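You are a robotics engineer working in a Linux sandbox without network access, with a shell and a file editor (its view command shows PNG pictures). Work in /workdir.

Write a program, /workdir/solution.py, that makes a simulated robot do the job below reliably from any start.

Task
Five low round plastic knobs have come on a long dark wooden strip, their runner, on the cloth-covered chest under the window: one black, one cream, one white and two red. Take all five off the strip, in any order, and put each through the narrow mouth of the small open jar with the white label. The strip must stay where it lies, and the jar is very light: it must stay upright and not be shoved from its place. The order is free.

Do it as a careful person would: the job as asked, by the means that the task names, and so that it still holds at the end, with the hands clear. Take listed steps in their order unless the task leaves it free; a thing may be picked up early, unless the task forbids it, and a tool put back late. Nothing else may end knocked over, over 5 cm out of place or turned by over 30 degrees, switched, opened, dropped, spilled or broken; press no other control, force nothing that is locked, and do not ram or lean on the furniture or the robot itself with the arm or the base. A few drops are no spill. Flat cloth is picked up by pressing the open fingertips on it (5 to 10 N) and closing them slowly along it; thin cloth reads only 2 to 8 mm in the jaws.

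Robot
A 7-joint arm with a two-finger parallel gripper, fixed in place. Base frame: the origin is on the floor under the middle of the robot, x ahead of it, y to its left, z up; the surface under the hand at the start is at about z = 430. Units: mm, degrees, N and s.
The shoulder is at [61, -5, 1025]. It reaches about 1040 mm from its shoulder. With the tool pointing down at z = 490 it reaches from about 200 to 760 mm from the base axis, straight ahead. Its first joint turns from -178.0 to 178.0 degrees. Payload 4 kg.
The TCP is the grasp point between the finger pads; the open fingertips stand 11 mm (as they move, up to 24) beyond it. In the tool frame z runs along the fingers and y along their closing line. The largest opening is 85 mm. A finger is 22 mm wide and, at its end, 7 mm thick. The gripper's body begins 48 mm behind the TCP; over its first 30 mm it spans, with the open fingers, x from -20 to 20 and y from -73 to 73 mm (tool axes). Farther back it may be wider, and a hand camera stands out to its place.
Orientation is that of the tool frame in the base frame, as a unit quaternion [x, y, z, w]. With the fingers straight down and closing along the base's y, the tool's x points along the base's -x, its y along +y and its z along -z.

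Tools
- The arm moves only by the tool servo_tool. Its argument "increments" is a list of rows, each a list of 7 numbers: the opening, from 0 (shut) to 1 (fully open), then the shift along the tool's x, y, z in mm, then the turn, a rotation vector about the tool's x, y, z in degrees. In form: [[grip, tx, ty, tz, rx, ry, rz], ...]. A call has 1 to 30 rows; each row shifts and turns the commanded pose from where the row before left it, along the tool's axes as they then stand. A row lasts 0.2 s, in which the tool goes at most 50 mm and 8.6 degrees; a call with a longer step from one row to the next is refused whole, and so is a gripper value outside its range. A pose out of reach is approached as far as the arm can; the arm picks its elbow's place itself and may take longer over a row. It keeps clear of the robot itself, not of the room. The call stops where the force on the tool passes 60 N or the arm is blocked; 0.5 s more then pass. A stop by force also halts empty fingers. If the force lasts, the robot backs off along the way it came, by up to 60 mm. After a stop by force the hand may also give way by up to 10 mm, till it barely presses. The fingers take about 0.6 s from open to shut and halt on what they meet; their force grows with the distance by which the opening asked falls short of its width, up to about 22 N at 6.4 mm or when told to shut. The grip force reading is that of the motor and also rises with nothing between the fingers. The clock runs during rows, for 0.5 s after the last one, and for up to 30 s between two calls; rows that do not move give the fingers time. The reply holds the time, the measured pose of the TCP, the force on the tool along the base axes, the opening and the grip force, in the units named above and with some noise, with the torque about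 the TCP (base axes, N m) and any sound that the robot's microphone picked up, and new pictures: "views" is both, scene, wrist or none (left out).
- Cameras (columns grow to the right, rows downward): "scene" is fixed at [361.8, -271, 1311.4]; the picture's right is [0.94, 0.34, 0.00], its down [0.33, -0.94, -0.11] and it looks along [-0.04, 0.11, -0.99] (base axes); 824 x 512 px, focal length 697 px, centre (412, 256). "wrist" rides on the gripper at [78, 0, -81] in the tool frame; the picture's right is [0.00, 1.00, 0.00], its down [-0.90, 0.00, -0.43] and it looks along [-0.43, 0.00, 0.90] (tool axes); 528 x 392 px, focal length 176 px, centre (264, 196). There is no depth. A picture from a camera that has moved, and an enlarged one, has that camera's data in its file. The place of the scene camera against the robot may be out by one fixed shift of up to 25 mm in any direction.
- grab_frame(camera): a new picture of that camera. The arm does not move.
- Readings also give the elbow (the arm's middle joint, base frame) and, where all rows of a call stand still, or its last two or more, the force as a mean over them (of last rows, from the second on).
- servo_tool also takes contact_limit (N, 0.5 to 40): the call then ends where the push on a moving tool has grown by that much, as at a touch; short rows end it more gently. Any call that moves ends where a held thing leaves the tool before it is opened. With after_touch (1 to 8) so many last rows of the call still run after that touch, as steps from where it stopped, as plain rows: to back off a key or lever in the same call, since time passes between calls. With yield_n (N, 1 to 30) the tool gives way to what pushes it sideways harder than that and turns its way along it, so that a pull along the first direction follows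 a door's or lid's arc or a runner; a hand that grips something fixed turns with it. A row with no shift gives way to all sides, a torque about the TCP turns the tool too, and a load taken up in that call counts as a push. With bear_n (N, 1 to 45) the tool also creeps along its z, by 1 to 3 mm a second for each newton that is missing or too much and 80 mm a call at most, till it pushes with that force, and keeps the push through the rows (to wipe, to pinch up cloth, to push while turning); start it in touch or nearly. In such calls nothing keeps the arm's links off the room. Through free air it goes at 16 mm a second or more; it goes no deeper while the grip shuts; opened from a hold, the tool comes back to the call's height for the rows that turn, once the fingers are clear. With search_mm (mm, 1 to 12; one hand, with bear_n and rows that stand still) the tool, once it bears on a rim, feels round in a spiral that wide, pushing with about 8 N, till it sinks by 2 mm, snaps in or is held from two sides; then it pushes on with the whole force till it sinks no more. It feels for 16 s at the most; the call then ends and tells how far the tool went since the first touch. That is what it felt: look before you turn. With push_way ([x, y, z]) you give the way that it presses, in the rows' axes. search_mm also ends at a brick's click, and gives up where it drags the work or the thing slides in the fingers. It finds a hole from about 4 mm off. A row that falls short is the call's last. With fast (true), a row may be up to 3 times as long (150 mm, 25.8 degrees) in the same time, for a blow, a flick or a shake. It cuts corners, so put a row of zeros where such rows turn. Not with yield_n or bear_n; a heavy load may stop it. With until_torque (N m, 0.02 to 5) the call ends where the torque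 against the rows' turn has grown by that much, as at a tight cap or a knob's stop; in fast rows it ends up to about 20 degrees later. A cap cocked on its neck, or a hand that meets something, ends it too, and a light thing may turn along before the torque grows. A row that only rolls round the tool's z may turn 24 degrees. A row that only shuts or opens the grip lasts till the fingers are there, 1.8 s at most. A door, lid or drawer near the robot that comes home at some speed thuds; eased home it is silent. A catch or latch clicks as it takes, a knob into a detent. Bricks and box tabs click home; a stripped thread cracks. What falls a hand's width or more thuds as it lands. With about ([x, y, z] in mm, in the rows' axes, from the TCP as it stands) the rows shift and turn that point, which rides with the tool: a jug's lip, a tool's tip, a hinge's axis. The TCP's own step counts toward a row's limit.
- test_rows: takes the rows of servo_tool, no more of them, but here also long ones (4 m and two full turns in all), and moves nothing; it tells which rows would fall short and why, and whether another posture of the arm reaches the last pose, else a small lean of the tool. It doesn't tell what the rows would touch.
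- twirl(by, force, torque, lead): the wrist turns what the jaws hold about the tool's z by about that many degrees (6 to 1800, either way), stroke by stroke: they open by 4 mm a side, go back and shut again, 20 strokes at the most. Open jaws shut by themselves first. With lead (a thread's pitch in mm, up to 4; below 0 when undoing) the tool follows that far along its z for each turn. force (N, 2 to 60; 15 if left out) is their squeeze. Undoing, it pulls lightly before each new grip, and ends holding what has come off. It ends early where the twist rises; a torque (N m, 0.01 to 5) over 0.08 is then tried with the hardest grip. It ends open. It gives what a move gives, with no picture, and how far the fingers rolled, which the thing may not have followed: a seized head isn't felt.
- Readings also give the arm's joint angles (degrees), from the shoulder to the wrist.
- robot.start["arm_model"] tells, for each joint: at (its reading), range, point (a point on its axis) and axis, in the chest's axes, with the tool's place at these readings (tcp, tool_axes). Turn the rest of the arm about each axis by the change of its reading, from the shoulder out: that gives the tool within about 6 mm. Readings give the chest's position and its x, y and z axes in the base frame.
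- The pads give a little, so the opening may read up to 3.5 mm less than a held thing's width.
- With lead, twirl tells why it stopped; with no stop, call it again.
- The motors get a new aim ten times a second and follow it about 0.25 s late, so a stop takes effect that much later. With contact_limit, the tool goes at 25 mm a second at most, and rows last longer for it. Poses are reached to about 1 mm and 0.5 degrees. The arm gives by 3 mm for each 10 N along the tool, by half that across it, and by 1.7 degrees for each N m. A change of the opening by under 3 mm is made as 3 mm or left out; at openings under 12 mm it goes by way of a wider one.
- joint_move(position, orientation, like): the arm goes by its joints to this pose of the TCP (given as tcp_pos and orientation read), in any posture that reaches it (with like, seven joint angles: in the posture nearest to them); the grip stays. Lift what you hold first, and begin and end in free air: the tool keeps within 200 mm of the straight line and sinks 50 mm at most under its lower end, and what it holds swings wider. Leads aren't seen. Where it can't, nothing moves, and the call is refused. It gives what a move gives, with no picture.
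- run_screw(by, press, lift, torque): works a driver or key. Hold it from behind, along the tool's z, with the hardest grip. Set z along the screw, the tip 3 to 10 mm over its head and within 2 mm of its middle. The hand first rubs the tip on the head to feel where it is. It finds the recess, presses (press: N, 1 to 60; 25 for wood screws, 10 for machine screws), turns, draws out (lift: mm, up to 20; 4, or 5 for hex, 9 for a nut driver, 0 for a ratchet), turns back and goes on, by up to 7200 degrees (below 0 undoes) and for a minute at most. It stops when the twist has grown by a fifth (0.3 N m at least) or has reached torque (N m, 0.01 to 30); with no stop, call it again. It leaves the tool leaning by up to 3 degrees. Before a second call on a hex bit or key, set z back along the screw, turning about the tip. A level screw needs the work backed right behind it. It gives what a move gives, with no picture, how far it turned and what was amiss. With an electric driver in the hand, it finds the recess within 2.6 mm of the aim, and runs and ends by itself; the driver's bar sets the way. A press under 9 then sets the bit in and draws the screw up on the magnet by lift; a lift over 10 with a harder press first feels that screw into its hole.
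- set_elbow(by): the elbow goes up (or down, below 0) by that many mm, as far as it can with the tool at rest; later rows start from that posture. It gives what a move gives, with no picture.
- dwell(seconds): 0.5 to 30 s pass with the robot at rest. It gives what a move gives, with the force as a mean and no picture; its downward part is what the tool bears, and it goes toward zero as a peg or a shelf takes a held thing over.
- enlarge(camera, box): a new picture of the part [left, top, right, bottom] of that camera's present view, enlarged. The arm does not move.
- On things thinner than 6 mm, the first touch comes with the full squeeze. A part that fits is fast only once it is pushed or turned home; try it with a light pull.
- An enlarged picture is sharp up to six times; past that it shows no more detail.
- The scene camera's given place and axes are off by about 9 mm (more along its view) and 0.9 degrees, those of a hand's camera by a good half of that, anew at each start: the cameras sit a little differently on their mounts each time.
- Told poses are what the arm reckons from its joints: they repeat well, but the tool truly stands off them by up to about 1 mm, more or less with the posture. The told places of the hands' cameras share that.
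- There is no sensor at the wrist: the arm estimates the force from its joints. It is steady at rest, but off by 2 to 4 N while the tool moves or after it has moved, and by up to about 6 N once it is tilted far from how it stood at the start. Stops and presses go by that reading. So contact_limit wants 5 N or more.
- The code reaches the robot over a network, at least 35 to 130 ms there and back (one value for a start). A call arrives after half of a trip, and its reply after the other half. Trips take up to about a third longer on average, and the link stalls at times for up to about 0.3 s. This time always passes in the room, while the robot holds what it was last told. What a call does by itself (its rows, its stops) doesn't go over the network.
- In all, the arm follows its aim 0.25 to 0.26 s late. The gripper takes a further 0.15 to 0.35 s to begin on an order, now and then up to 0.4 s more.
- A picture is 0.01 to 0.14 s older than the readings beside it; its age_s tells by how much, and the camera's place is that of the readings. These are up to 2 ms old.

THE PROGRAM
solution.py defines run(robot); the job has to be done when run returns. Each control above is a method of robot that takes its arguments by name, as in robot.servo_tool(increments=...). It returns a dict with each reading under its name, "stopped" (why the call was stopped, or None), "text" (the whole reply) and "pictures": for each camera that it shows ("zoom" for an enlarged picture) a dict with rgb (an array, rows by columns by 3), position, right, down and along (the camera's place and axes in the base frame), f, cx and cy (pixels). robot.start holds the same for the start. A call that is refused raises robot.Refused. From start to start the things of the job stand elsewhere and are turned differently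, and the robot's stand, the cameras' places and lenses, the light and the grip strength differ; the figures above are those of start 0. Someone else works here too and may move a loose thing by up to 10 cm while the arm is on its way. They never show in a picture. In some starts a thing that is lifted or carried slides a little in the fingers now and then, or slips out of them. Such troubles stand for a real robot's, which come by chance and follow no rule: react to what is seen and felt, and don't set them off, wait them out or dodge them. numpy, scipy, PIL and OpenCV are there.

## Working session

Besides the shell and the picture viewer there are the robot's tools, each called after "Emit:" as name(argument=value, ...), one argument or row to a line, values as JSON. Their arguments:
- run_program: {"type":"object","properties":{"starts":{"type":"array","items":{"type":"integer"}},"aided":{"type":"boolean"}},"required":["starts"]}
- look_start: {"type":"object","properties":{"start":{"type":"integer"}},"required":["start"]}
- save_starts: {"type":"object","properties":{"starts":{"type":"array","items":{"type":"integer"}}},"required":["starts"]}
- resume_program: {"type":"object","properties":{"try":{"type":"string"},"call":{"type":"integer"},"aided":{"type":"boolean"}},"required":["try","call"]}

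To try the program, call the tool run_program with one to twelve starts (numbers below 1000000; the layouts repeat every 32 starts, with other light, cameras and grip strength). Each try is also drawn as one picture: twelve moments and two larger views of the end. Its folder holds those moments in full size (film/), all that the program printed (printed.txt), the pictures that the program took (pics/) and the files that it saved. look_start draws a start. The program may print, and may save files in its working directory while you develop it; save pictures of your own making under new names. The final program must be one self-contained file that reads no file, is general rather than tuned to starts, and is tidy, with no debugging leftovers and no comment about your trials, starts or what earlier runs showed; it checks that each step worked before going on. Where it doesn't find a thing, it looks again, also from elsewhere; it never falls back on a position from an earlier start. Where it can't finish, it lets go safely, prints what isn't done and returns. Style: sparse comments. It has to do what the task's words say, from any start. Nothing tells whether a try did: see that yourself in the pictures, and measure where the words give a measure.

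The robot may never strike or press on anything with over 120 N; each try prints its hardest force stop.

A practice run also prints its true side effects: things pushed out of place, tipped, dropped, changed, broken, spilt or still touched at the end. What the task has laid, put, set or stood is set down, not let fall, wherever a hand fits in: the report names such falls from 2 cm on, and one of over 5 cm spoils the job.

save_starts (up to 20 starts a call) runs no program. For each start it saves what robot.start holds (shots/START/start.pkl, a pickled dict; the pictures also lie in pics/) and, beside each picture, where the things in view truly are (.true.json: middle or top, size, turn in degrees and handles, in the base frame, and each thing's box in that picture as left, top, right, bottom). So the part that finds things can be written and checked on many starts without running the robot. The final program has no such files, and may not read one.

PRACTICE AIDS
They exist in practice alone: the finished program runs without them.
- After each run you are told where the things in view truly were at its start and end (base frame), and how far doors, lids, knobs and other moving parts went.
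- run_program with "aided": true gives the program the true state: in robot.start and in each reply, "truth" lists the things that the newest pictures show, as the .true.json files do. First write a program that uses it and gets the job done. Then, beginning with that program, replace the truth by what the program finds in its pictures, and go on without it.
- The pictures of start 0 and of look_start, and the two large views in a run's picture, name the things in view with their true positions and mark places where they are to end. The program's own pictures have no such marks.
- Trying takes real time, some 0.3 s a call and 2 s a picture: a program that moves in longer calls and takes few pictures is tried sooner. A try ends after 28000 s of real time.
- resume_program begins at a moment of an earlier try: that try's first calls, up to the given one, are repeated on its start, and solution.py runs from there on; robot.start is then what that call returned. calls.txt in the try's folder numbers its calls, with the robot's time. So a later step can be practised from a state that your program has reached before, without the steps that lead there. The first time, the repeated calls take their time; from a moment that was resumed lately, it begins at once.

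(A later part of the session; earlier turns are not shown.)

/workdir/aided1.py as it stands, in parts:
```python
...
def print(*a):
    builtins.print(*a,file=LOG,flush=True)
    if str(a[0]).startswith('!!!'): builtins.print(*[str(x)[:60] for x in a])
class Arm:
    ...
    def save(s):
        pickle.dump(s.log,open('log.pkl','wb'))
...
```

View /workdir/extra17.png

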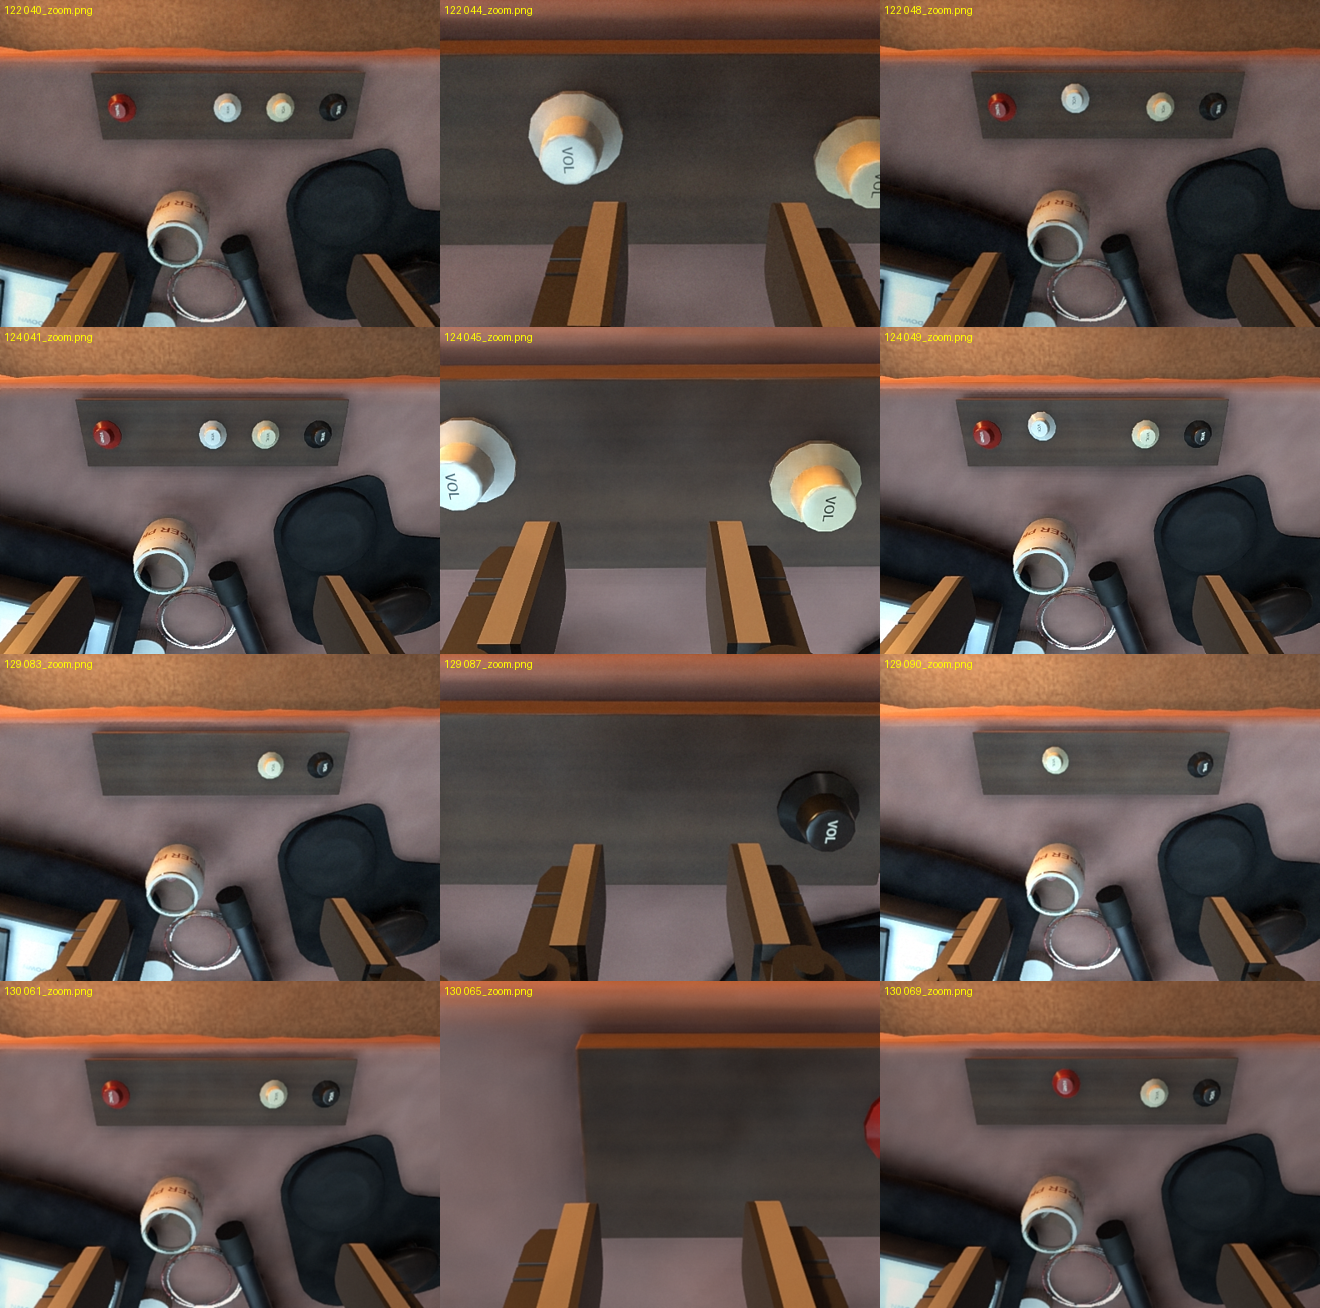

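Emit:
run_program(
  starts=[4102,4103,7781,15230,23457,48011,90210,131313,250008,404041,678905,987654],
)

```text
start 4102: the program ran to its end; ended at 167 s after 100 calls; force stops 0; side effects: none; picture: runs/018_start4102/film.png
truly, at the start (base frame, mm): spare knob middle [467.0, -162.0, 449.0], turned -45.0 degrees; small jar middle [446.0, -343.0, 473.0], turned -134.0 degrees; spare knob middle [433.0, -196.0, 449.0], turned -45.0 degrees; spare knob middle [400.0, -230.0, 449.0], turned -45.0 degrees; spare knob middle [366.0, -264.0, 449.0], turned -45.0 degrees; spare knob middle [332.0, -298.0, 449.0], turned -45.0 degrees; manuscript book middle [680.0, -239.0, 743.0], turned -116.0 degrees; music stand middle [728.0, -263.0, 692.0], turned -116.0 degrees; effects board down footswitch middle [438.0, -492.0, 510.0], slid to -0.0 (shut 0.0, open 3.0); mouse mat middle [640.0, -209.0, 440.0], turned -118.0 degrees; coiled string middle [548.0, -411.0, 432.0], turned -135.0 degrees; dry fingerboard middle [400.0, -230.0, 436.0], turned -135.0 degrees; effects board drive knob middle [503.0, -580.0, 521.0], turned to 150.0 degrees (shut 0.0, open 300.0); small jar lid middle [530.0, -488.0, 439.0], turned -135.0 degrees; effects cable middle [458.0, -615.0, 567.0]; effects board tone knob middle [474.0, -590.0, 520.0], turned to 150.0 degrees (shut 0.0, open 300.0)
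truly, at the end (base frame, mm): spare knob middle [458.0, -336.0, 449.0], turned -105.0 degrees; small jar middle [446.0, -343.0, 473.0], turned -134.0 degrees; spare knob middle [435.0, -337.0, 456.0], turned -48.0 degrees; spare knob middle [438.0, -354.0, 443.0], turned 32.0 degrees; spare knob middle [457.0, -351.0, 443.0], turned 131.0 degrees; dry fingerboard middle [400.0, -230.0, 436.0], turned -135.0 degrees; effects board down footswitch middle [438.0, -492.0, 510.0], slid to -0.0 (shut 0.0, open 3.0); manuscript book middle [680.0, -239.0, 743.0], turned -116.0 degrees; music stand middle [728.0, -263.0, 692.0], turned -116.0 degrees; mouse mat middle [640.0, -209.0, 440.0], turned -118.0 degrees; coiled string middle [548.0, -411.0, 433.0], turned -135.0 degrees; effects board up footswitch middle [353.0, -535.0, 510.0], slid to -0.0 (shut 0.0, open 3.0); small jar lid middle [531.0, -488.0, 439.0], turned -134.0 degrees; computer mouse middle [691.0, -235.0, 452.0], turned -100.0 degrees; effects cable middle [458.0, -615.0, 567.0]; tape measure middle [643.0, -493.0, 447.0], turned -115.0 degrees
truly, parts that move: effects board down footswitch slides from 0 (shut) to 3 (open) mm: -0 at the start, -0 to -0 on the way, -0 at the end; effects board drive knob turns from 0 (shut) to 300 (open) degrees: 150 at the start, 150 to 150 on the way, 150 at the end; effects board tone knob turns from 0 (shut) to 300 (open) degrees: 150 at the start, 150 to 150 on the way, 150 at the end; effects board up footswitch slides from 0 (shut) to 3 (open) mm: -0 at the start, -0 to -0 on the way, -0 at the end; effects board level knob turns from 0 (shut) to 300 (open) degrees: 150 at the start, 150 to 150 on the way, 150 at the end; effects board rate knob turns from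 0 (shut) to 300 (open) degrees: 150 at the start, 150 to 150 on the way, 150 at the end
All five knobs are in the jar.

start 4103: the program ran to its end; ended at 172 s after 101 calls; force stops 0; side effects: none; picture: runs/018_start4103/film.png
truly, at the start (base frame, mm): spare knob middle [503.0, -197.0, 449.0], turned -45.0 degrees; small jar middle [481.0, -379.0, 473.0], turned -134.0 degrees; spare knob middle [469.0, -231.0, 449.0], turned -45.0 degrees; spare knob middle [435.0, -265.0, 449.0], turned -45.0 degrees; spare knob middle [401.0, -299.0, 449.0], turned -45.0 degrees; spare knob middle [367.0, -333.0, 449.0], turned -45.0 degrees; laptop space bar middle [285.0, -574.0, 743.0], slid to -0.0 (shut 0.0, open 2.0); laptop middle [265.0, -620.0, 743.0], turned -153.0 degrees; laptop record key middle [334.0, -610.0, 761.0], slid to -0.0 (shut 0.0, open 2.0); laptop stand middle [278.0, -685.0, 602.0], turned -153.0 degrees; effects board down footswitch middle [473.0, -527.0, 510.0], slid to -0.0 (shut 0.0, open 3.0); effects cable middle [494.0, -650.0, 567.0]; effects board rate knob middle [454.0, -659.0, 521.0], turned to 150.0 degrees (shut 0.0, open 300.0); effects board middle [316.0, -692.0, 500.0], turned -153.0 degrees; effects board level knob middle [485.0, -643.0, 521.0], turned to 150.0 degrees (shut 0.0, open 300.0); padded sleeve middle [308.0, -676.0, 449.0], turned -153.0 degrees
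truly, at the end (base frame, mm): spare knob middle [493.0, -375.0, 457.0], turned -108.0 degrees; small jar middle [481.0, -379.0, 473.0], turned -135.0 degrees; spare knob middle [469.0, -382.0, 456.0], turned -62.0 degrees; spare knob middle [492.0, -391.0, 443.0], turned 99.0 degrees; dry fingerboard middle [435.0, -265.0, 436.0], turned -135.0 degrees; effects board down footswitch middle [473.0, -527.0, 510.0], slid to -0.0 (shut 0.0, open 3.0); manuscript book middle [715.0, -274.0, 743.0], turned -116.0 degrees; music stand middle [763.0, -298.0, 692.0], turned -116.0 degrees; mouse mat middle [676.0, -245.0, 440.0], turned -118.0 degrees; coiled string middle [583.0, -447.0, 433.0], turned -135.0 degrees; effects board up footswitch middle [388.0, -570.0, 510.0], slid to -0.0 (shut 0.0, open 3.0); small jar lid middle [566.0, -524.0, 439.0], turned -134.0 degrees; computer mouse middle [726.0, -271.0, 452.0], turned -100.0 degrees; laptop space bar middle [285.0, -574.0, 743.0], slid to -0.0 (shut 0.0, open 2.0); effects board drive knob middle [538.0, -616.0, 521.0], turned to 150.0 degrees (shut 0.0, open 300.0); effects board tone knob middle [510.0, -626.0, 520.0], turned to 150.0 degrees (shut 0.0, open 300.0)
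truly, parts that move: laptop space bar slides from 0 (shut) to 2 (open) mm: -0 at the start, -0 to -0 on the way, -0 at the end; laptop record key slides from 0 (shut) to 2 (open) mm: -0 at the start, -0 to -0 on the way, -0 at the end; effects board down footswitch slides from 0 (shut) to 3 (open) mm: -0 at the start, -0 to -0 on the way, -0 at the end; effects board rate knob turns from 0 (shut) to 300 (open) degrees: 150 at the start, 150 to 150 on the way, 150 at the end; effects board level knob turns from 0 (shut) to 300 (open) degrees: 150 at the start, 150 to 150 on the way, 150 at the end; effects board drive knob turns from 0 (shut) to 300 (open) degrees: 150 at the start, 150 to 150 on the way, 150 at the end; effects board tone knob turns from 0 (shut) to 300 (open) degrees: 150 at the start, 150 to 150 on the way, 150 at the end; effects board up footswitch slides from 0 (shut) to 3 (open) mm: -0 at the start, -0 to -0 on the way, -0 at the end
All five knobs are in the jar.

start 7781: the program ran to its end; ended at 164 s after 101 calls; force stops 0; side effects: none; picture: runs/018_start7781/film.png
truly, at the start (base frame, mm): spare knob middle [503.0, -127.0, 449.0], turned -45.0 degrees; small jar middle [481.0, -308.0, 473.0], turned -134.0 degrees; spare knob middle [469.0, -161.0, 449.0], turned -45.0 degrees; spare knob middle [435.0, -194.0, 449.0], turned -45.0 degrees; spare knob middle [401.0, -228.0, 449.0], turned -45.0 degrees; spare knob middle [367.0, -262.0, 449.0], turned -45.0 degrees; laptop space bar middle [285.0, -504.0, 743.0], slid to -0.0 (shut 0.0, open 2.0); laptop record key middle [334.0, -539.0, 761.0], slid to -0.0 (shut 0.0, open 2.0); laptop middle [265.0, -549.0, 743.0], turned -153.0 degrees; dry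 fingerboard middle [435.0, -194.0, 436.0], turned -135.0 degrees; effects board down footswitch middle [473.0, -457.0, 510.0], slid to -0.0 (shut 0.0, open 3.0); effects board up footswitch middle [388.0, -500.0, 510.0], slid to -0.0 (shut 0.0, open 3.0); manuscript book middle [715.0, -204.0, 743.0], turned -116.0 degrees; effects board rhythm footswitch middle [304.0, -543.0, 510.0], slid to -0.0 (shut 0.0, open 3.0); music stand middle [763.0, -227.0, 692.0], turned -116.0 degrees; effects cable middle [494.0, -580.0, 567.0]
truly, at the end (base frame, mm): small jar middle [481.0, -308.0, 473.0], turned -134.0 degrees; spare knob middle [485.0, -320.0, 456.0], turned -83.0 degrees; dry fingerboard middle [435.0, -194.0, 436.0], turned -135.0 degrees; effects board down footswitch middle [473.0, -457.0, 510.0], slid to -0.0 (shut 0.0, open 3.0); manuscript book middle [715.0, -204.0, 743.0], turned -116.0 degrees; music stand middle [763.0, -227.0, 692.0], turned -116.0 degrees; mouse mat middle [676.0, -174.0, 440.0], turned -118.0 degrees; coiled string middle [583.0, -376.0, 433.0], turned -135.0 degrees; effects board up footswitch middle [388.0, -500.0, 510.0], slid to -0.0 (shut 0.0, open 3.0); small jar lid middle [566.0, -453.0, 439.0], turned -134.0 degrees; computer mouse middle [726.0, -200.0, 452.0], turned -100.0 degrees; laptop space bar middle [285.0, -504.0, 743.0], slid to -0.0 (shut 0.0, open 2.0); effects board drive knob middle [538.0, -545.0, 521.0], turned to 150.0 degrees (shut 0.0, open 300.0); effects board tone knob middle [510.0, -555.0, 520.0], turned to 150.0 degrees (shut 0.0, open 300.0); laptop record key middle [334.0, -539.0, 761.0], slid to -0.0 (shut 0.0, open 2.0); effects cable middle [494.0, -580.0, 567.0]
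truly, parts that move: laptop space bar slides from 0 (shut) to 2 (open) mm: -0 at the start, -0 to -0 on the way, -0 at the end; laptop record key slides from 0 (shut) to 2 (open) mm: -0 at the start, -0 to -0 on the way, -0 at the end; effects board down footswitch slides from 0 (shut) to 3 (open) mm: -0 at the start, -0 to -0 on the way, -0 at the end; effects board up footswitch slides from 0 (shut) to 3 (open) mm: -0 at the start, -0 to -0 on the way, -0 at the end; effects board rhythm footswitch slides from 0 (shut) to 3 (open) mm: -0 at the start, -0 to -0 on the way, -0 at the end; effects board drive knob turns from 0 (shut) to 300 (open) degrees: 150 at the start, 150 to 150 on the way, 150 at the end; effects board tone knob turns from 0 (shut) to 300 (open) degrees: 150 at the start, 150 to 150 on the way, 150 at the end; effects board level knob turns from 0 (shut) to 300 (open) degrees: 150 at the start, 150 to 150 on the way, 150 at the end
All five knobs are in the jar.

start 15230: the program ran to its end; ended at 169 s after 100 calls; force stops 0; side effects: none; picture: runs/018_start15230/film.png
truly, at the start (base frame, mm): spare knob middle [538.0, -91.0, 449.0], turned -45.0 degrees; small jar middle [517.0, -273.0, 473.0], turned -134.0 degrees; spare knob middle [504.0, -125.0, 449.0], turned -45.0 degrees; spare knob middle [470.0, -159.0, 449.0], turned -45.0 degrees; spare knob middle [436.0, -193.0, 449.0], turned -45.0 degrees; spare knob middle [402.0, -227.0, 449.0], turned -45.0 degrees; laptop space bar middle [320.0, -468.0, 743.0], slid to -0.0 (shut 0.0, open 2.0); laptop record key middle [370.0, -504.0, 761.0], slid to -0.0 (shut 0.0, open 2.0); laptop middle [300.0, -514.0, 743.0], turned -153.0 degrees; effects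 board up footswitch middle [424.0, -464.0, 510.0], slid to -0.0 (shut 0.0, open 3.0); effects board down footswitch middle [508.0, -421.0, 510.0], slid to -0.0 (shut 0.0, open 3.0); laptop lid middle [382.0, -677.0, 916.0], turned to 134.1 degrees (shut 0.0, open 136.0); effects cable middle [529.0, -544.0, 567.0]; manuscript book middle [750.0, -168.0, 743.0], turned -116.0 degrees; laptop stand middle [313.0, -579.0, 602.0], turned -153.0 degrees; effects board rate knob middle [489.0, -553.0, 521.0], turned to 150.0 degrees (shut 0.0, open 300.0)
truly, at the end (base frame, mm): spare knob middle [505.0, -277.0, 456.0], turned -116.0 degrees; small jar middle [516.0, -273.0, 473.0], turned -134.0 degrees; spare knob middle [519.0, -288.0, 446.0], turned -26.0 degrees; spare knob middle [528.0, -270.0, 456.0], turned -34.0 degrees; dry fingerboard middle [470.0, -159.0, 436.0], turned -135.0 degrees; manuscript book middle [750.0, -168.0, 743.0], turned -116.0 degrees; music stand middle [799.0, -192.0, 692.0], turned -116.0 degrees; mouse mat middle [711.0, -139.0, 440.0], turned -118.0 degrees; coiled string middle [618.0, -341.0, 433.0], turned -135.0 degrees; effects board up footswitch middle [424.0, -464.0, 510.0], slid to -0.0 (shut 0.0, open 3.0); small jar lid middle [601.0, -418.0, 439.0], turned -134.0 degrees; computer mouse middle [762.0, -165.0, 452.0], turned -100.0 degrees; effects board drive knob middle [574.0, -510.0, 521.0], turned to 150.0 degrees (shut 0.0, open 300.0); effects cable middle [529.0, -544.0, 567.0]; tape measure middle [714.0, -422.0, 447.0], turned -115.0 degrees; effects board rhythm footswitch middle [339.0, -507.0, 510.0], slid to -0.0 (shut 0.0, open 3.0)
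truly, parts that move: laptop space bar slides from 0 (shut) to 2 (open) mm: -0 at the start, -0 to -0 on the way, -0 at the end; laptop record key slides from 0 (shut) to 2 (open) mm: -0 at the start, -0 to -0 on the way, -0 at the end; effects board up footswitch slides from 0 (shut) to 3 (open) mm: -0 at the start, -0 to -0 on the way, -0 at the end; effects board down footswitch slides from 0 (shut) to 3 (open) mm: -0 at the start, -0 to -0 on the way, -0 at the end; laptop lid turns from 0 (shut) to 136 (open) degrees: 134.1 at the start, 134.1 to 134.1 on the way, 134.1 at the end; effects board rate knob turns from 0 (shut) to 300 (open) degrees: 150 at the start, 150 to 150 on the way, 150 at the end; effects board drive knob turns from 0 (shut) to 300 (open) degrees: 150 at the start, 150 to 150 on the way, 150 at the end; effects board tone knob turns from 0 (shut) to 300 (open) degrees: 150 at the start, 150 to 150 on the way, 150 at the end
All five knobs are in the jar.

start 23457: the program ran to its end; ended at 167 s after 101 calls; force stops 0; side effects: none; picture: runs/018_start23457/film.png
truly, at the start (base frame, mm): spare knob middle [467.0, -162.0, 449.0], turned -45.0 degrees; small jar middle [446.0, -343.0, 473.0], turned -134.0 degrees; spare knob middle [433.0, -196.0, 449.0], turned -45.0 degrees; spare knob middle [400.0, -230.0, 449.0], turned -45.0 degrees; spare knob middle [366.0, -264.0, 449.0], turned -45.0 degrees; spare knob middle [332.0, -298.0, 449.0], turned -45.0 degrees; laptop space bar middle [249.0, -539.0, 743.0], slid to -0.0 (shut 0.0, open 2.0); laptop middle [229.0, -584.0, 743.0], turned -153.0 degrees; effects board rhythm footswitch middle [268.0, -578.0, 510.0], slid to -0.0 (shut 0.0, open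 3.0); effects board up footswitch middle [353.0, -535.0, 510.0], slid to -0.0 (shut 0.0, open 3.0); effects board loop footswitch middle [184.0, -621.0, 510.0], slid to -0.0 (shut 0.0, open 3.0); effects board down footswitch middle [438.0, -492.0, 510.0], slid to -0.0 (shut 0.0, open 3.0); laptop stand middle [242.0, -650.0, 602.0], turned -153.0 degrees; effects cable middle [459.0, -615.0, 567.0]; dry fingerboard middle [400.0, -230.0, 436.0], turned -135.0 degrees; effects board middle [280.0, -657.0, 500.0], turned -153.0 degrees
truly, at the end (base frame, mm): spare knob middle [440.0, -342.0, 458.0], turned -65.0 degrees; small jar middle [446.0, -343.0, 473.0], turned -134.0 degrees; spare knob middle [449.0, -359.0, 451.0], turned -33.0 degrees; spare knob middle [458.0, -340.0, 443.0], turned 162.0 degrees; dry fingerboard middle [400.0, -230.0, 436.0], turned -135.0 degrees; manuscript book middle [680.0, -239.0, 743.0], turned -116.0 degrees; music stand middle [728.0, -263.0, 692.0], turned -116.0 degrees; mouse mat middle [640.0, -209.0, 440.0], turned -118.0 degrees; coiled string middle [548.0, -411.0, 433.0], turned -135.0 degrees; effects board up footswitch middle [353.0, -535.0, 510.0], slid to -0.0 (shut 0.0, open 3.0); small jar lid middle [531.0, -488.0, 439.0], turned -134.0 degrees; computer mouse middle [691.0, -235.0, 452.0], turned -100.0 degrees; effects board drive knob middle [503.0, -580.0, 521.0], turned to 150.0 degrees (shut 0.0, open 300.0); effects cable middle [459.0, -615.0, 567.0]; tape measure middle [644.0, -492.0, 447.0], turned -115.0 degrees; effects board rhythm footswitch middle [268.0, -578.0, 510.0], slid to -0.0 (shut 0.0, open 3.0)
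truly, parts that move: laptop space bar slides from 0 (shut) to 2 (open) mm: -0 at the start, -0 to -0 on the way, -0 at the end; effects board rhythm footswitch slides from 0 (shut) to 3 (open) mm: -0 at the start, -0 to -0 on the way, -0 at the end; effects board up footswitch slides from 0 (shut) to 3 (open) mm: -0 at the start, -0 to -0 on the way, -0 at the end; effects board loop footswitch slides from 0 (shut) to 3 (open) mm: -0 at the start, -0 to -0 on the way, -0 at the end; effects board down footswitch slides from 0 (shut) to 3 (open) mm: -0 at the start, -0 to -0 on the way, -0 at the end; effects board drive knob turns from 0 (shut) to 300 (open) degrees: 150 at the start, 150 to 150 on the way, 150 at the end; effects board tone knob turns from 0 (shut) to 300 (open) degrees: 150 at the start, 150 to 150 on the way, 150 at the end; effects board level knob turns from 0 (shut) to 300 (open) degrees: 150 at the start, 150 to 150 on the way, 150 at the end
All five knobs are in the jar.

start 48011: the program ran to its end; ended at 166 s after 100 calls; force stops 0; side effects: none; picture: runs/018_start48011/film.png
truly, at the start (base frame, mm): spare knob middle [467.0, -162.0, 449.0], turned -45.0 degrees; small jar middle [446.0, -343.0, 473.0], turned -134.0 degrees; spare knob middle [433.0, -196.0, 449.0], turned -45.0 degrees; spare knob middle [400.0, -230.0, 449.0], turned -45.0 degrees; spare knob middle [366.0, -264.0, 449.0], turned -45.0 degrees; spare knob middle [332.0, -298.0, 449.0], turned -45.0 degrees; manuscript book middle [680.0, -239.0, 743.0], turned -116.0 degrees; music stand middle [728.0, -263.0, 692.0], turned -116.0 degrees; effects board down footswitch middle [438.0, -492.0, 510.0], slid to -0.0 (shut 0.0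, open 3.0); dry fingerboard middle [400.0, -230.0, 436.0], turned -135.0 degrees; mouse mat middle [640.0, -209.0, 440.0], turned -118.0 degrees; coiled string middle [548.0, -411.0, 432.0], turned -135.0 degrees; laptop middle [229.0, -584.0, 743.0], turned -153.0 degrees; effects cable middle [459.0, -615.0, 567.0]; effects board drive knob middle [503.0, -580.0, 521.0], turned to 150.0 degrees (shut 0.0, open 300.0); effects board up footswitch middle [353.0, -535.0, 510.0], slid to -0.0 (shut 0.0, open 3.0)
truly, at the end (base frame, mm): spare knob middle [458.0, -348.0, 457.0], turned -146.0 degrees; small jar middle [446.0, -343.0, 473.0], turned -134.0 degrees; spare knob middle [454.0, -330.0, 443.0], turned 53.0 degrees; spare knob middle [451.0, -355.0, 441.0], turned 113.0 degrees; spare knob middle [437.0, -334.0, 441.0], turned -37.0 degrees; spare knob middle [433.0, -352.0, 455.0], turned -26.0 degrees; dry fingerboard middle [400.0, -230.0, 436.0], turned -135.0 degrees; manuscript book middle [680.0, -239.0, 743.0], turned -116.0 degrees; music stand middle [728.0, -263.0, 692.0], turned -116.0 degrees; mouse mat middle [640.0, -209.0, 440.0], turned -118.0 degrees; coiled string middle [548.0, -411.0, 433.0], turned -135.0 degrees; effects board up footswitch middle [353.0, -535.0, 510.0], slid to -0.0 (shut 0.0, open 3.0); small jar lid middle [531.0, -488.0, 439.0], turned -134.0 degrees; computer mouse middle [691.0, -235.0, 452.0], turned -100.0 degrees; effects board drive knob middle [503.0, -580.0, 521.0], turned to 150.0 degrees (shut 0.0, open 300.0); effects cable middle [459.0, -615.0, 567.0]
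truly, parts that move: effects board down footswitch slides from 0 (shut) to 3 (open) mm: -0 at the start, -0 to -0 on the way, -0 at the end; effects board drive knob turns from 0 (shut) to 300 (open) degrees: 150 at the start, 150 to 150 on the way, 150 at the end; effects board up footswitch slides from 0 (shut) to 3 (open) mm: -0 at the start, -0 to -0 on the way, -0 at the end; effects board tone knob turns from 0 (shut) to 300 (open) degrees: 150 at the start, 150 to 150 on the way, 150 at the end; effects board level knob turns from 0 (shut) to 300 (open) degrees: 150 at the start, 150 to 150 on the way, 150 at the end; effects board rate knob turns from 0 (shut) to 300 (open) degrees: 150 at the start, 150 to 150 on the way, 150 at the end
All five knobs are in the jar.

start 90210: the program ran to its end; ended at 181 s after 100 calls; force stops 0; side effects: none; picture: runs/018_start90210/film.png
truly, at the start (base frame, mm): spare knob middle [503.0, -197.0, 449.0], turned -45.0 degrees; small jar middle [481.0, -379.0, 473.0], turned -134.0 degrees; spare knob middle [469.0, -231.0, 449.0], turned -45.0 degrees; spare knob middle [435.0, -265.0, 449.0], turned -45.0 degrees; spare knob middle [401.0, -299.0, 449.0], turned -45.0 degrees; spare knob middle [367.0, -333.0, 449.0], turned -45.0 degrees; laptop space bar middle [285.0, -574.0, 743.0], slid to -0.0 (shut 0.0, open 2.0); laptop middle [265.0, -620.0, 743.0], turned -153.0 degrees; laptop record key middle [334.0, -610.0, 761.0], slid to -0.0 (shut 0.0, open 2.0); laptop enter key middle [177.0, -679.0, 758.0], slid to -0.0 (shut 0.0, open 2.0); effects board rhythm footswitch middle [304.0, -613.0, 510.0], slid to -0.0 (shut 0.0, open 3.0); effects board loop footswitch middle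 [219.0, -657.0, 510.0], slid to -0.0 (shut 0.0, open 3.0); effects board up footswitch middle [388.0, -570.0, 510.0], slid to -0.0 (shut 0.0, open 3.0); interface cable middle [82.0, -776.0, 652.0]; laptop stand middle [278.0, -685.0, 602.0], turned -153.0 degrees
truly, at the end (base frame, mm): spare knob middle [479.0, -379.0, 461.0], turned -51.0 degrees; small jar middle [481.0, -379.0, 473.0], turned -134.0 degrees; spare knob middle [475.0, -393.0, 443.0], turned -54.0 degrees; spare knob middle [492.0, -385.0, 443.0], turned 83.0 degrees; spare knob middle [484.0, -367.0, 443.0], turned -41.0 degrees; spare knob middle [469.0, -377.0, 441.0], turned 0.0 degrees; dry fingerboard middle [435.0, -265.0, 436.0], turned -135.0 degrees; effects board down footswitch middle [473.0, -527.0, 510.0], slid to -0.0 (shut 0.0, open 3.0); manuscript book middle [715.0, -274.0, 743.0], turned -116.0 degrees; music stand middle [763.0, -298.0, 692.0], turned -116.0 degrees; mouse mat middle [676.0, -245.0, 440.0], turned -118.0 degrees; coiled string middle [583.0, -447.0, 433.0], turned -135.0 degrees; effects board up footswitch middle [388.0, -570.0, 510.0], slid to -0.0 (shut 0.0, open 3.0); small jar lid middle [566.0, -524.0, 439.0], turned -134.0 degrees; computer mouse middle [726.0, -271.0, 452.0], turned -100.0 degrees; laptop space bar middle [285.0, -574.0, 743.0], slid to -0.0 (shut 0.0, open 2.0)
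truly, parts that move: laptop space bar slides from 0 (shut) to 2 (open) mm: -0 at the start, -0 to -0 on the way, -0 at the end; laptop record key slides from 0 (shut) to 2 (open) mm: -0 at the start, -0 to -0 on the way, -0 at the end; laptop enter key slides from 0 (shut) to 2 (open) mm: -0 at the start, -0 to -0 on the way, -0 at the end; effects board rhythm footswitch slides from 0 (shut) to 3 (open) mm: -0 at the start, -0 to -0 on the way, -0 at the end; effects board loop footswitch slides from 0 (shut) to 3 (open) mm: -0 at the start, -0 to -0 on the way, -0 at the end; effects board up footswitch slides from 0 (shut) to 3 (open) mm: -0 at the start, -0 to -0 on the way, -0 at the end; effects board down footswitch slides from 0 (shut) to 3 (open) mm: -0 at the start, -0 to -0 on the way, -0 at the end; effects board drive knob turns from 0 (shut) to 300 (open) degrees: 150 at the start, 150 to 150 on the way, 150 at the end
All five knobs are in the jar.

start 131313: the program ran to its end; ended at 175 s after 100 calls; force stops 0; side effects: none; picture: runs/018_start131313/film.png
truly, at the start (base frame, mm): spare knob middle [538.0, -162.0, 449.0], turned -45.0 degrees; small jar middle [517.0, -343.0, 473.0], turned -134.0 degrees; spare knob middle [504.0, -196.0, 449.0], turned -45.0 degrees; spare knob middle [470.0, -230.0, 449.0], turned -45.0 degrees; spare knob middle [436.0, -264.0, 449.0], turned -45.0 degrees; spare knob middle [402.0, -298.0, 449.0], turned -45.0 degrees
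truly, at the end (base frame, mm): spare knob middle [531.0, -339.0, 455.0], turned -128.0 degrees; small jar middle [517.0, -343.0, 473.0], turned -134.0 degrees; spare knob middle [505.0, -348.0, 456.0], turned -61.0 degrees; spare knob middle [527.0, -351.0, 442.0], turned -75.0 degrees; dry fingerboard middle [470.0, -230.0, 436.0], turned -135.0 degrees; manuscript book middle [750.0, -239.0, 743.0], turned -116.0 degrees; music stand middle [799.0, -263.0, 692.0], turned -116.0 degrees; mouse mat middle [711.0, -209.0, 440.0], turned -118.0 degrees; coiled string middle [618.0, -411.0, 433.0], turned -135.0 degrees; effects board up footswitch middle [424.0, -535.0, 510.0], slid to -0.0 (shut 0.0, open 3.0); small jar lid middle [601.0, -488.0, 439.0], turned -134.0 degrees; computer mouse middle [762.0, -235.0, 452.0], turned -100.0 degrees; effects cable middle [529.0, -615.0, 567.0]; effects board rhythm footswitch middle [339.0, -578.0, 510.0], slid to -0.0 (shut 0.0, open 3.0); tape measure middle [714.0, -492.0, 447.0], turned -115.0 degrees; laptop middle [300.0, -584.0, 743.0], turned -153.0 degrees
truly, parts that move: laptop space bar slides from 0 (shut) to 2 (open) mm: -0 at the start, -0 to -0 on the way, -0 at the end; laptop record key slides from 0 (shut) to 2 (open) mm: -0 at the start, -0 to -0 on the way, -0 at the end; effects board down footswitch slides from 0 (shut) to 3 (open) mm: -0 at the start, -0 to -0 on the way, -0 at the end; effects board drive knob turns from 0 (shut) to 300 (open) degrees: 150 at the start, 150 to 150 on the way, 150 at the end; effects board tone knob turns from 0 (shut) to 300 (open) degrees: 150 at the start, 150 to 150 on the way, 150 at the end; effects board up footswitch slides from 0 (shut) to 3 (open)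 mm: -0 at the start, -0 to -0 on the way, -0 at the end; effects board rhythm footswitch slides from 0 (shut) to 3 (open) mm: -0 at the start, -0 to -0 on the way, -0 at the end
All five knobs are in the jar.

start 250008: the program ran to its end; ended at 174 s after 100 calls; force stops 0; side effects: none; picture: runs/018_start250008/film.png
truly, at the start (base frame, mm): spare knob middle [538.0, -91.0, 449.0], turned -45.0 degrees; small jar middle [517.0, -273.0, 473.0], turned -134.0 degrees; spare knob middle [504.0, -125.0, 449.0], turned -45.0 degrees; spare knob middle [470.0, -159.0, 449.0], turned -45.0 degrees; spare knob middle [436.0, -193.0, 449.0], turned -45.0 degrees; spare knob middle [402.0, -227.0, 449.0], turned -45.0 degrees; manuscript book middle [750.0, -168.0, 743.0], turned -116.0 degrees; music stand middle [799.0, -192.0, 692.0], turned -116.0 degrees; dry fingerboard middle [470.0, -159.0, 436.0], turned -135.0 degrees; mouse mat middle [711.0, -139.0, 440.0], turned -118.0 degrees; hygrometer middle [795.0, 73.0, 496.0], turned -127.0 degrees; computer mouse middle [762.0, -165.0, 452.0], turned -100.0 degrees
truly, at the end (base frame, mm): spare knob middle [529.0, -265.0, 453.0], turned -124.0 degrees; small jar middle [516.0, -273.0, 473.0], turned -134.0 degrees; spare knob middle [516.0, -289.0, 459.0], turned 27.0 degrees; spare knob middle [510.0, -258.0, 443.0], turned -13.0 degrees; spare knob middle [526.0, -280.0, 441.0], turned -47.0 degrees; spare knob middle [506.0, -283.0, 443.0], turned -178.0 degrees; dry fingerboard middle [470.0, -159.0, 436.0], turned -135.0 degrees; manuscript book middle [750.0, -169.0, 743.0], turned -116.0 degrees; music stand middle [799.0, -192.0, 692.0], turned -116.0 degrees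; mouse mat middle [711.0, -139.0, 440.0], turned -118.0 degrees; coiled string middle [618.0, -341.0, 433.0], turned -135.0 degrees; effects board up footswitch middle [424.0, -464.0, 510.0], slid to -0.0 (shut 0.0, open 3.0); small jar lid middle [601.0, -418.0, 439.0], turned -134.0 degrees; computer mouse middle [762.0, -165.0, 452.0], turned -100.0 degrees; laptop space bar middle [320.0, -468.0, 743.0], slid to -0.0 (shut 0.0, open 2.0); effects board drive knob middle [574.0, -510.0, 521.0], turned to 150.0 degrees (shut 0.0, open 300.0)
truly, parts that move: laptop space bar slides from 0 (shut) to 2 (open) mm: -0 at the start, -0 to -0 on the way, -0 at the end; effects board down footswitch slides from 0 (shut) to 3 (open) mm: -0 at the start, -0 to -0 on the way, -0 at the end; effects board up footswitch slides from 0 (shut) to 3 (open) mm: -0 at the start, -0 to -0 on the way, -0 at the end; effects board drive knob turns from 0 (shut) to 300 (open) degrees: 150 at the start, 150 to 150 on the way, 150 at the end; effects board tone knob turns from 0 (shut) to 300 (open) degrees: 150 at the start, 150 to 150 on the way, 150 at the end; effects board level knob turns from 0 (shut) to 300 (open) degrees: 150 at the start, 150 to 150 on the way, 150 at the end; effects board rate knob turns from 0 (shut) to 300 (open) degrees: 150 at the start, 150 to 150 on the way, 150 at the end
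All five knobs are in the jar.

start 404041: the program ran to its end; ended at 173 s after 100 calls; force stops 0; side effects: none; picture: runs/018_start404041/film.png
truly, at the start (base frame, mm): spare knob middle [538.0, -91.0, 449.0], turned -45.0 degrees; small jar middle [517.0, -272.0, 473.0], turned -134.0 degrees; spare knob middle [504.0, -125.0, 449.0], turned -45.0 degrees; spare knob middle [470.0, -159.0, 449.0], turned -45.0 degrees; spare knob middle [436.0, -193.0, 449.0], turned -45.0 degrees; spare knob middle [402.0, -227.0, 449.0], turned -45.0 degrees; manuscript book middle [750.0, -168.0, 743.0], turned -116.0 degrees; music stand middle [799.0, -192.0, 692.0], turned -116.0 degrees; laptop record key middle [370.0, -504.0, 761.0], slid to -0.0 (shut 0.0, open 2.0); laptop space bar middle [320.0, -468.0, 743.0], slid to -0.0 (shut 0.0, open 2.0); effects board down footswitch middle [508.0, -421.0, 510.0], slid to -0.0 (shut 0.0, open 3.0); laptop middle [300.0, -514.0, 743.0], turned -153.0 degrees; dry fingerboard middle [470.0, -159.0, 436.0], turned -135.0 degrees; effects board up footswitch middle [424.0, -464.0, 510.0], slid to -0.0 (shut 0.0, open 3.0); effects cable middle [529.0, -544.0, 567.0]; coiled string middle [619.0, -340.0, 432.0], turned -135.0 degrees
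truly, at the end (base frame, mm): small jar middle [517.0, -272.0, 473.0], turned -134.0 degrees; spare knob middle [529.0, -279.0, 449.0], turned -40.0 degrees; spare knob middle [513.0, -285.0, 441.0], turned -38.0 degrees; spare knob middle [524.0, -262.0, 441.0], turned -152.0 degrees; dry fingerboard middle [470.0, -159.0, 436.0], turned -135.0 degrees; manuscript book middle [750.0, -168.0, 743.0], turned -116.0 degrees; music stand middle [799.0, -192.0, 692.0], turned -116.0 degrees; mouse mat middle [711.0, -139.0, 440.0], turned -118.0 degrees; coiled string middle [619.0, -341.0, 433.0], turned -135.0 degrees; effects board up footswitch middle [424.0, -464.0, 510.0], slid to -0.0 (shut 0.0, open 3.0); small jar lid middle [601.0, -417.0, 439.0], turned -134.0 degrees; computer mouse middle [762.0, -165.0, 452.0], turned -100.0 degrees; laptop space bar middle [320.0, -468.0, 743.0], slid to -0.0 (shut 0.0, open 2.0); effects board drive knob middle [574.0, -510.0, 521.0], turned to 150.0 degrees (shut 0.0, open 300.0); laptop record key middle [370.0, -504.0, 761.0], slid to -0.0 (shut 0.0, open 2.0); effects cable middle [529.0, -544.0, 567.0]
truly, parts that move: laptop record key slides from 0 (shut) to 2 (open) mm: -0 at the start, -0 to -0 on the way, -0 at the end; laptop space bar slides from 0 (shut) to 2 (open) mm: -0 at the start, -0 to -0 on the way, -0 at the end; effects board down footswitch slides from 0 (shut) to 3 (open) mm: -0 at the start, -0 to -0 on the way, -0 at the end; effects board up footswitch slides from 0 (shut) to 3 (open) mm: -0 at the start, -0 to -0 on the way, -0 at the end; effects board drive knob turns from 0 (shut) to 300 (open) degrees: 150 at the start, 150 to 150 on the way, 150 at the end; effects board tone knob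 turns from 0 (shut) to 300 (open) degrees: 150 at the start, 150 to 150 on the way, 150 at the end; effects board level knob turns from 0 (shut) to 300 (open) degrees: 150 at the start, 150 to 150 on the way, 150 at the end; effects board rate knob turns from 0 (shut) to 300 (open) degrees: 150 at the start, 150 to 150 on the way, 150 at the end
All five knobs are in the jar.

start 678905: the program ran to its end; ended at 180 s after 100 calls; force stops 0; side effects: none; picture: runs/018_start678905/film.png
truly, at the start (base frame, mm): spare knob middle [538.0, -162.0, 449.0], turned -45.0 degrees; small jar middle [517.0, -343.0, 473.0], turned -134.0 degrees; spare knob middle [504.0, -196.0, 449.0], turned -45.0 degrees; spare knob middle [470.0, -230.0, 449.0], turned -45.0 degrees; spare knob middle [436.0, -264.0, 449.0], turned -45.0 degrees; spare knob middle [402.0, -298.0, 449.0], turned -45.0 degrees; laptop space bar middle [320.0, -539.0, 743.0], slid to -0.0 (shut 0.0, open 2.0); laptop middle [300.0, -584.0, 743.0], turned -153.0 degrees; laptop record key middle [370.0, -575.0, 761.0], slid to -0.0 (shut 0.0, open 2.0); laptop enter key middle [213.0, -643.0, 758.0], slid to -0.0 (shut 0.0, open 2.0); laptop lid middle [382.0, -747.0, 916.0], turned to 134.1 degrees (shut 0.0, open 136.0); laptop stand middle [313.0, -650.0, 602.0], turned -153.0 degrees; effects board up footswitch middle [424.0, -535.0, 510.0], slid to -0.0 (shut 0.0, open 3.0); effects board down footswitch middle [508.0, -492.0, 510.0], slid to -0.0 (shut 0.0, open 3.0); effects cable middle [529.0, -615.0, 567.0]; effects board depth knob middle [461.0, -633.0, 520.0], turned to 150.0 degrees (shut 0.0, open 300.0)
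truly, at the end (base frame, mm): spare knob middle [525.0, -335.0, 455.0], turned 54.0 degrees; small jar middle [517.0, -343.0, 473.0], turned -134.0 degrees; spare knob middle [501.0, -343.0, 455.0], turned -91.0 degrees; spare knob middle [514.0, -355.0, 441.0], turned -48.0 degrees; spare knob middle [515.0, -330.0, 441.0], turned 11.0 degrees; spare knob middle [521.0, -355.0, 456.0], turned -57.0 degrees; dry fingerboard middle [470.0, -230.0, 436.0], turned -135.0 degrees; effects board down footswitch middle [508.0, -492.0, 510.0], slid to -0.0 (shut 0.0, open 3.0); manuscript book middle [750.0, -239.0, 743.0], turned -116.0 degrees; music stand middle [799.0, -263.0, 692.0], turned -116.0 degrees; mouse mat middle [711.0, -209.0, 440.0], turned -118.0 degrees; coiled string middle [619.0, -411.0, 433.0], turned -135.0 degrees; effects board up footswitch middle [424.0, -535.0, 510.0], slid to -0.0 (shut 0.0, open 3.0); small jar lid middle [601.0, -488.0, 439.0], turned -134.0 degrees; computer mouse middle [762.0, -235.0, 452.0], turned -100.0 degrees; laptop space bar middle [320.0, -539.0, 743.0], slid to -0.0 (shut 0.0, open 2.0)
truly, parts that move: laptop space bar slides from 0 (shut) to 2 (open) mm: -0 at the start, -0 to -0 on the way, -0 at the end; laptop record key slides from 0 (shut) to 2 (open) mm: -0 at the start, -0 to -0 on the way, -0 at the end; laptop enter key slides from 0 (shut) to 2 (open) mm: -0 at the start, -0 to -0 on the way, -0 at the end; laptop lid turns from 0 (shut) to 136 (open) degrees: 134.1 at the start, 134.1 to 134.1 on the way, 134.1 at the end; effects board up footswitch slides from 0 (shut) to 3 (open) mm: -0 at the start, -0 to -0 on the way, -0 at the end; effects board down footswitch slides from 0 (shut) to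 3 (open) mm: -0 at the start, -0 to -0 on the way, -0 at the end; effects board depth knob turns from 0 (shut) to 300 (open) degrees: 150 at the start, 150 to 150 on the way, 150 at the end; effects board drive knob turns from 0 (shut) to 300 (open) degrees: 150 at the start, 150 to 150 on the way, 150 at the end
All five knobs are in the jar.

start 987654: the program ran to its end; ended at 172 s after 101 calls; force stops 0; side effects: none; picture: runs/018_start987654/film.png
truly, at the start (base frame, mm): spare knob middle [467.0, -162.0, 449.0], turned -45.0 degrees; small jar middle [446.0, -343.0, 473.0], turned -134.0 degrees; spare knob middle [433.0, -196.0, 449.0], turned -45.0 degrees; spare knob middle [400.0, -230.0, 449.0], turned -45.0 degrees; spare knob middle [366.0, -264.0, 449.0], turned -45.0 degrees; spare knob middle [332.0, -298.0, 449.0], turned -45.0 degrees; laptop space bar middle [249.0, -539.0, 743.0], slid to -0.0 (shut 0.0, open 2.0); laptop middle [229.0, -584.0, 743.0], turned -153.0 degrees; laptop record key middle [299.0, -575.0, 761.0], slid to -0.0 (shut 0.0, open 2.0); effects board loop footswitch middle [184.0, -621.0, 510.0], slid to -0.0 (shut 0.0, open 3.0); effects board rhythm footswitch middle [268.0, -578.0, 510.0], slid to -0.0 (shut 0.0, open 3.0); effects board up footswitch middle [353.0, -535.0, 510.0], slid to -0.0 (shut 0.0, open 3.0); laptop stand middle [242.0, -650.0, 602.0], turned -153.0 degrees; effects board expression pedal middle [86.0, -743.0, 539.0], turned to -6.0 degrees (shut -8.0, open 8.0); effects board middle [280.0, -657.0, 500.0], turned -153.0 degrees; padded sleeve middle [272.0, -641.0, 449.0], turned -153.0 degrees
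truly, at the end (base frame, mm): spare knob middle [431.0, -341.0, 458.0], turned -136.0 degrees; small jar middle [446.0, -343.0, 473.0], turned -134.0 degrees; spare knob middle [452.0, -354.0, 456.0], turned -16.0 degrees; spare knob middle [434.0, -347.0, 441.0], turned 118.0 degrees; spare knob middle [448.0, -330.0, 443.0], turned 3.0 degrees; dry fingerboard middle [400.0, -230.0, 436.0], turned -135.0 degrees; effects board down footswitch middle [438.0, -492.0, 510.0], slid to -0.0 (shut 0.0, open 3.0); manuscript book middle [680.0, -239.0, 743.0], turned -116.0 degrees; music stand middle [728.0, -263.0, 692.0], turned -116.0 degrees; mouse mat middle [640.0, -209.0, 440.0], turned -118.0 degrees; coiled string middle [548.0, -411.0, 433.0], turned -135.0 degrees; effects board up footswitch middle [353.0, -535.0, 510.0], slid to -0.0 (shut 0.0, open 3.0); small jar lid middle [531.0, -488.0, 439.0], turned -134.0 degrees; computer mouse middle [691.0, -235.0, 452.0], turned -100.0 degrees; laptop space bar middle [249.0, -539.0, 743.0], slid to -0.0 (shut 0.0, open 2.0); effects board drive knob middle [503.0, -580.0, 521.0], turned to 150.0 degrees (shut 0.0, open 300.0)
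truly, parts that move: laptop space bar slides from 0 (shut) to 2 (open) mm: -0 at the start, -0 to -0 on the way, -0 at the end; laptop record key slides from 0 (shut) to 2 (open) mm: -0 at the start, -0 to -0 on the way, -0 at the end; effects board loop footswitch slides from 0 (shut) to 3 (open) mm: -0 at the start, -0 to -0 on the way, -0 at the end; effects board rhythm footswitch slides from 0 (shut) to 3 (open) mm: -0 at the start, -0 to -0 on the way, -0 at the end; effects board up footswitch slides from 0 (shut) to 3 (open) mm: -0 at the start, -0 to -0 on the way, -0 at the end; effects board expression pedal turns from -8 (shut) to 8 (open) degrees: -6 at the start, -6 to -6 on the way, -6 at the end; effects board down footswitch slides from 0 (shut) to 3 (open) mm: -0 at the start, -0 to -0 on the way, -0 at the end; effects board level knob turns from 0 (shut) to 300 (open) degrees: 150 at the start, 150 to 150 on the way, 150 at the end
All five knobs are in the jar.
```

```bash
cd /workdir && python - <<'E'
import glob
from PIL import Image, ImageDraw
S=Image.new('RGB',(400*4,297*3))
for i,d in enumerate(sorted(glob.glob('runs/018_*'))):
    f=sorted(glob.glob(d+'/pics/*zoom.png'))[-1]
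    im=Image.open(f).convert('RGB').resize((400,297)); ImageDraw.Draw(im).text((4,4),d[14:],fill=(255,255,0)); S.paste(im,(400*(i%4),297*(i//4)))
    seq=''.join('E' if l.split()[-1]=='enlarge' else 's' for l in open(d+'/calls.txt') if l.strip())
    print(d[14:],[len(x) for x in seq.split('E')])
S.save('ends18.png')
E
md5sum solution.py runs/017_start122/solution.py runs/018_start4102/solution.py
```

```text
131313 [2, 1, 1, 1, 1, 2, 9, 6, 2, 6, 6, 2, 6, 6, 2, 6, 6, 2, 6, 6, 1]
15230 [2, 1, 1, 1, 1, 2, 9, 6, 2, 6, 6, 2, 6, 6, 2, 6, 6, 2, 6, 6, 1]
23457 [3, 1, 1, 1, 1, 2, 9, 6, 2, 6, 6, 2, 6, 6, 2, 6, 6, 2, 6, 6, 1]
250008 [2, 1, 1, 1, 1, 2, 9, 6, 2, 6, 6, 2, 6, 6, 2, 6, 6, 2, 6, 6, 1]
404041 [2, 1, 1, 1, 1, 2, 9, 6, 2, 6, 6, 2, 6, 6, 2, 6, 6, 2, 6, 6, 1]
4102 [2, 1, 1, 1, 1, 2, 9, 6, 2, 6, 6, 2, 6, 6, 2, 6, 6, 2, 6, 6, 1]
4103 [3, 1, 1, 1, 1, 2, 9, 6, 2, 6, 6, 2, 6, 6, 2, 6, 6, 2, 6, 6, 1]
48011 [2, 1, 1, 1, 1, 2, 9, 6, 2, 6, 6, 2, 6, 6, 2, 6, 6, 2, 6, 6, 1]
678905 [2, 1, 1, 1, 1, 2, 9, 6, 2, 6, 6, 2, 6, 6, 2, 6, 6, 2, 6, 6, 1]
7781 [3, 1, 1, 1, 1, 2, 9, 6, 2, 6, 6, 2, 6, 6, 2, 6, 6, 2, 6, 6, 1]
90210 [2, 1, 1, 1, 1, 2, 9, 6, 2, 6, 6, 2, 6, 6, 2, 6, 6, 2, 6, 6, 1]
987654 [3, 1, 1, 1, 1, 2, 9, 6, 2, 6, 6, 2, 6, 6, 2, 6, 6, 2, 6, 6, 1]
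d4edc62b8298498049274e416290e722  solution.py
d4edc62b8298498049274e416290e722  runs/017_start122/solution.py
d4edc62b8298498049274e416290e722  runs/018_start4102/solution.py
```

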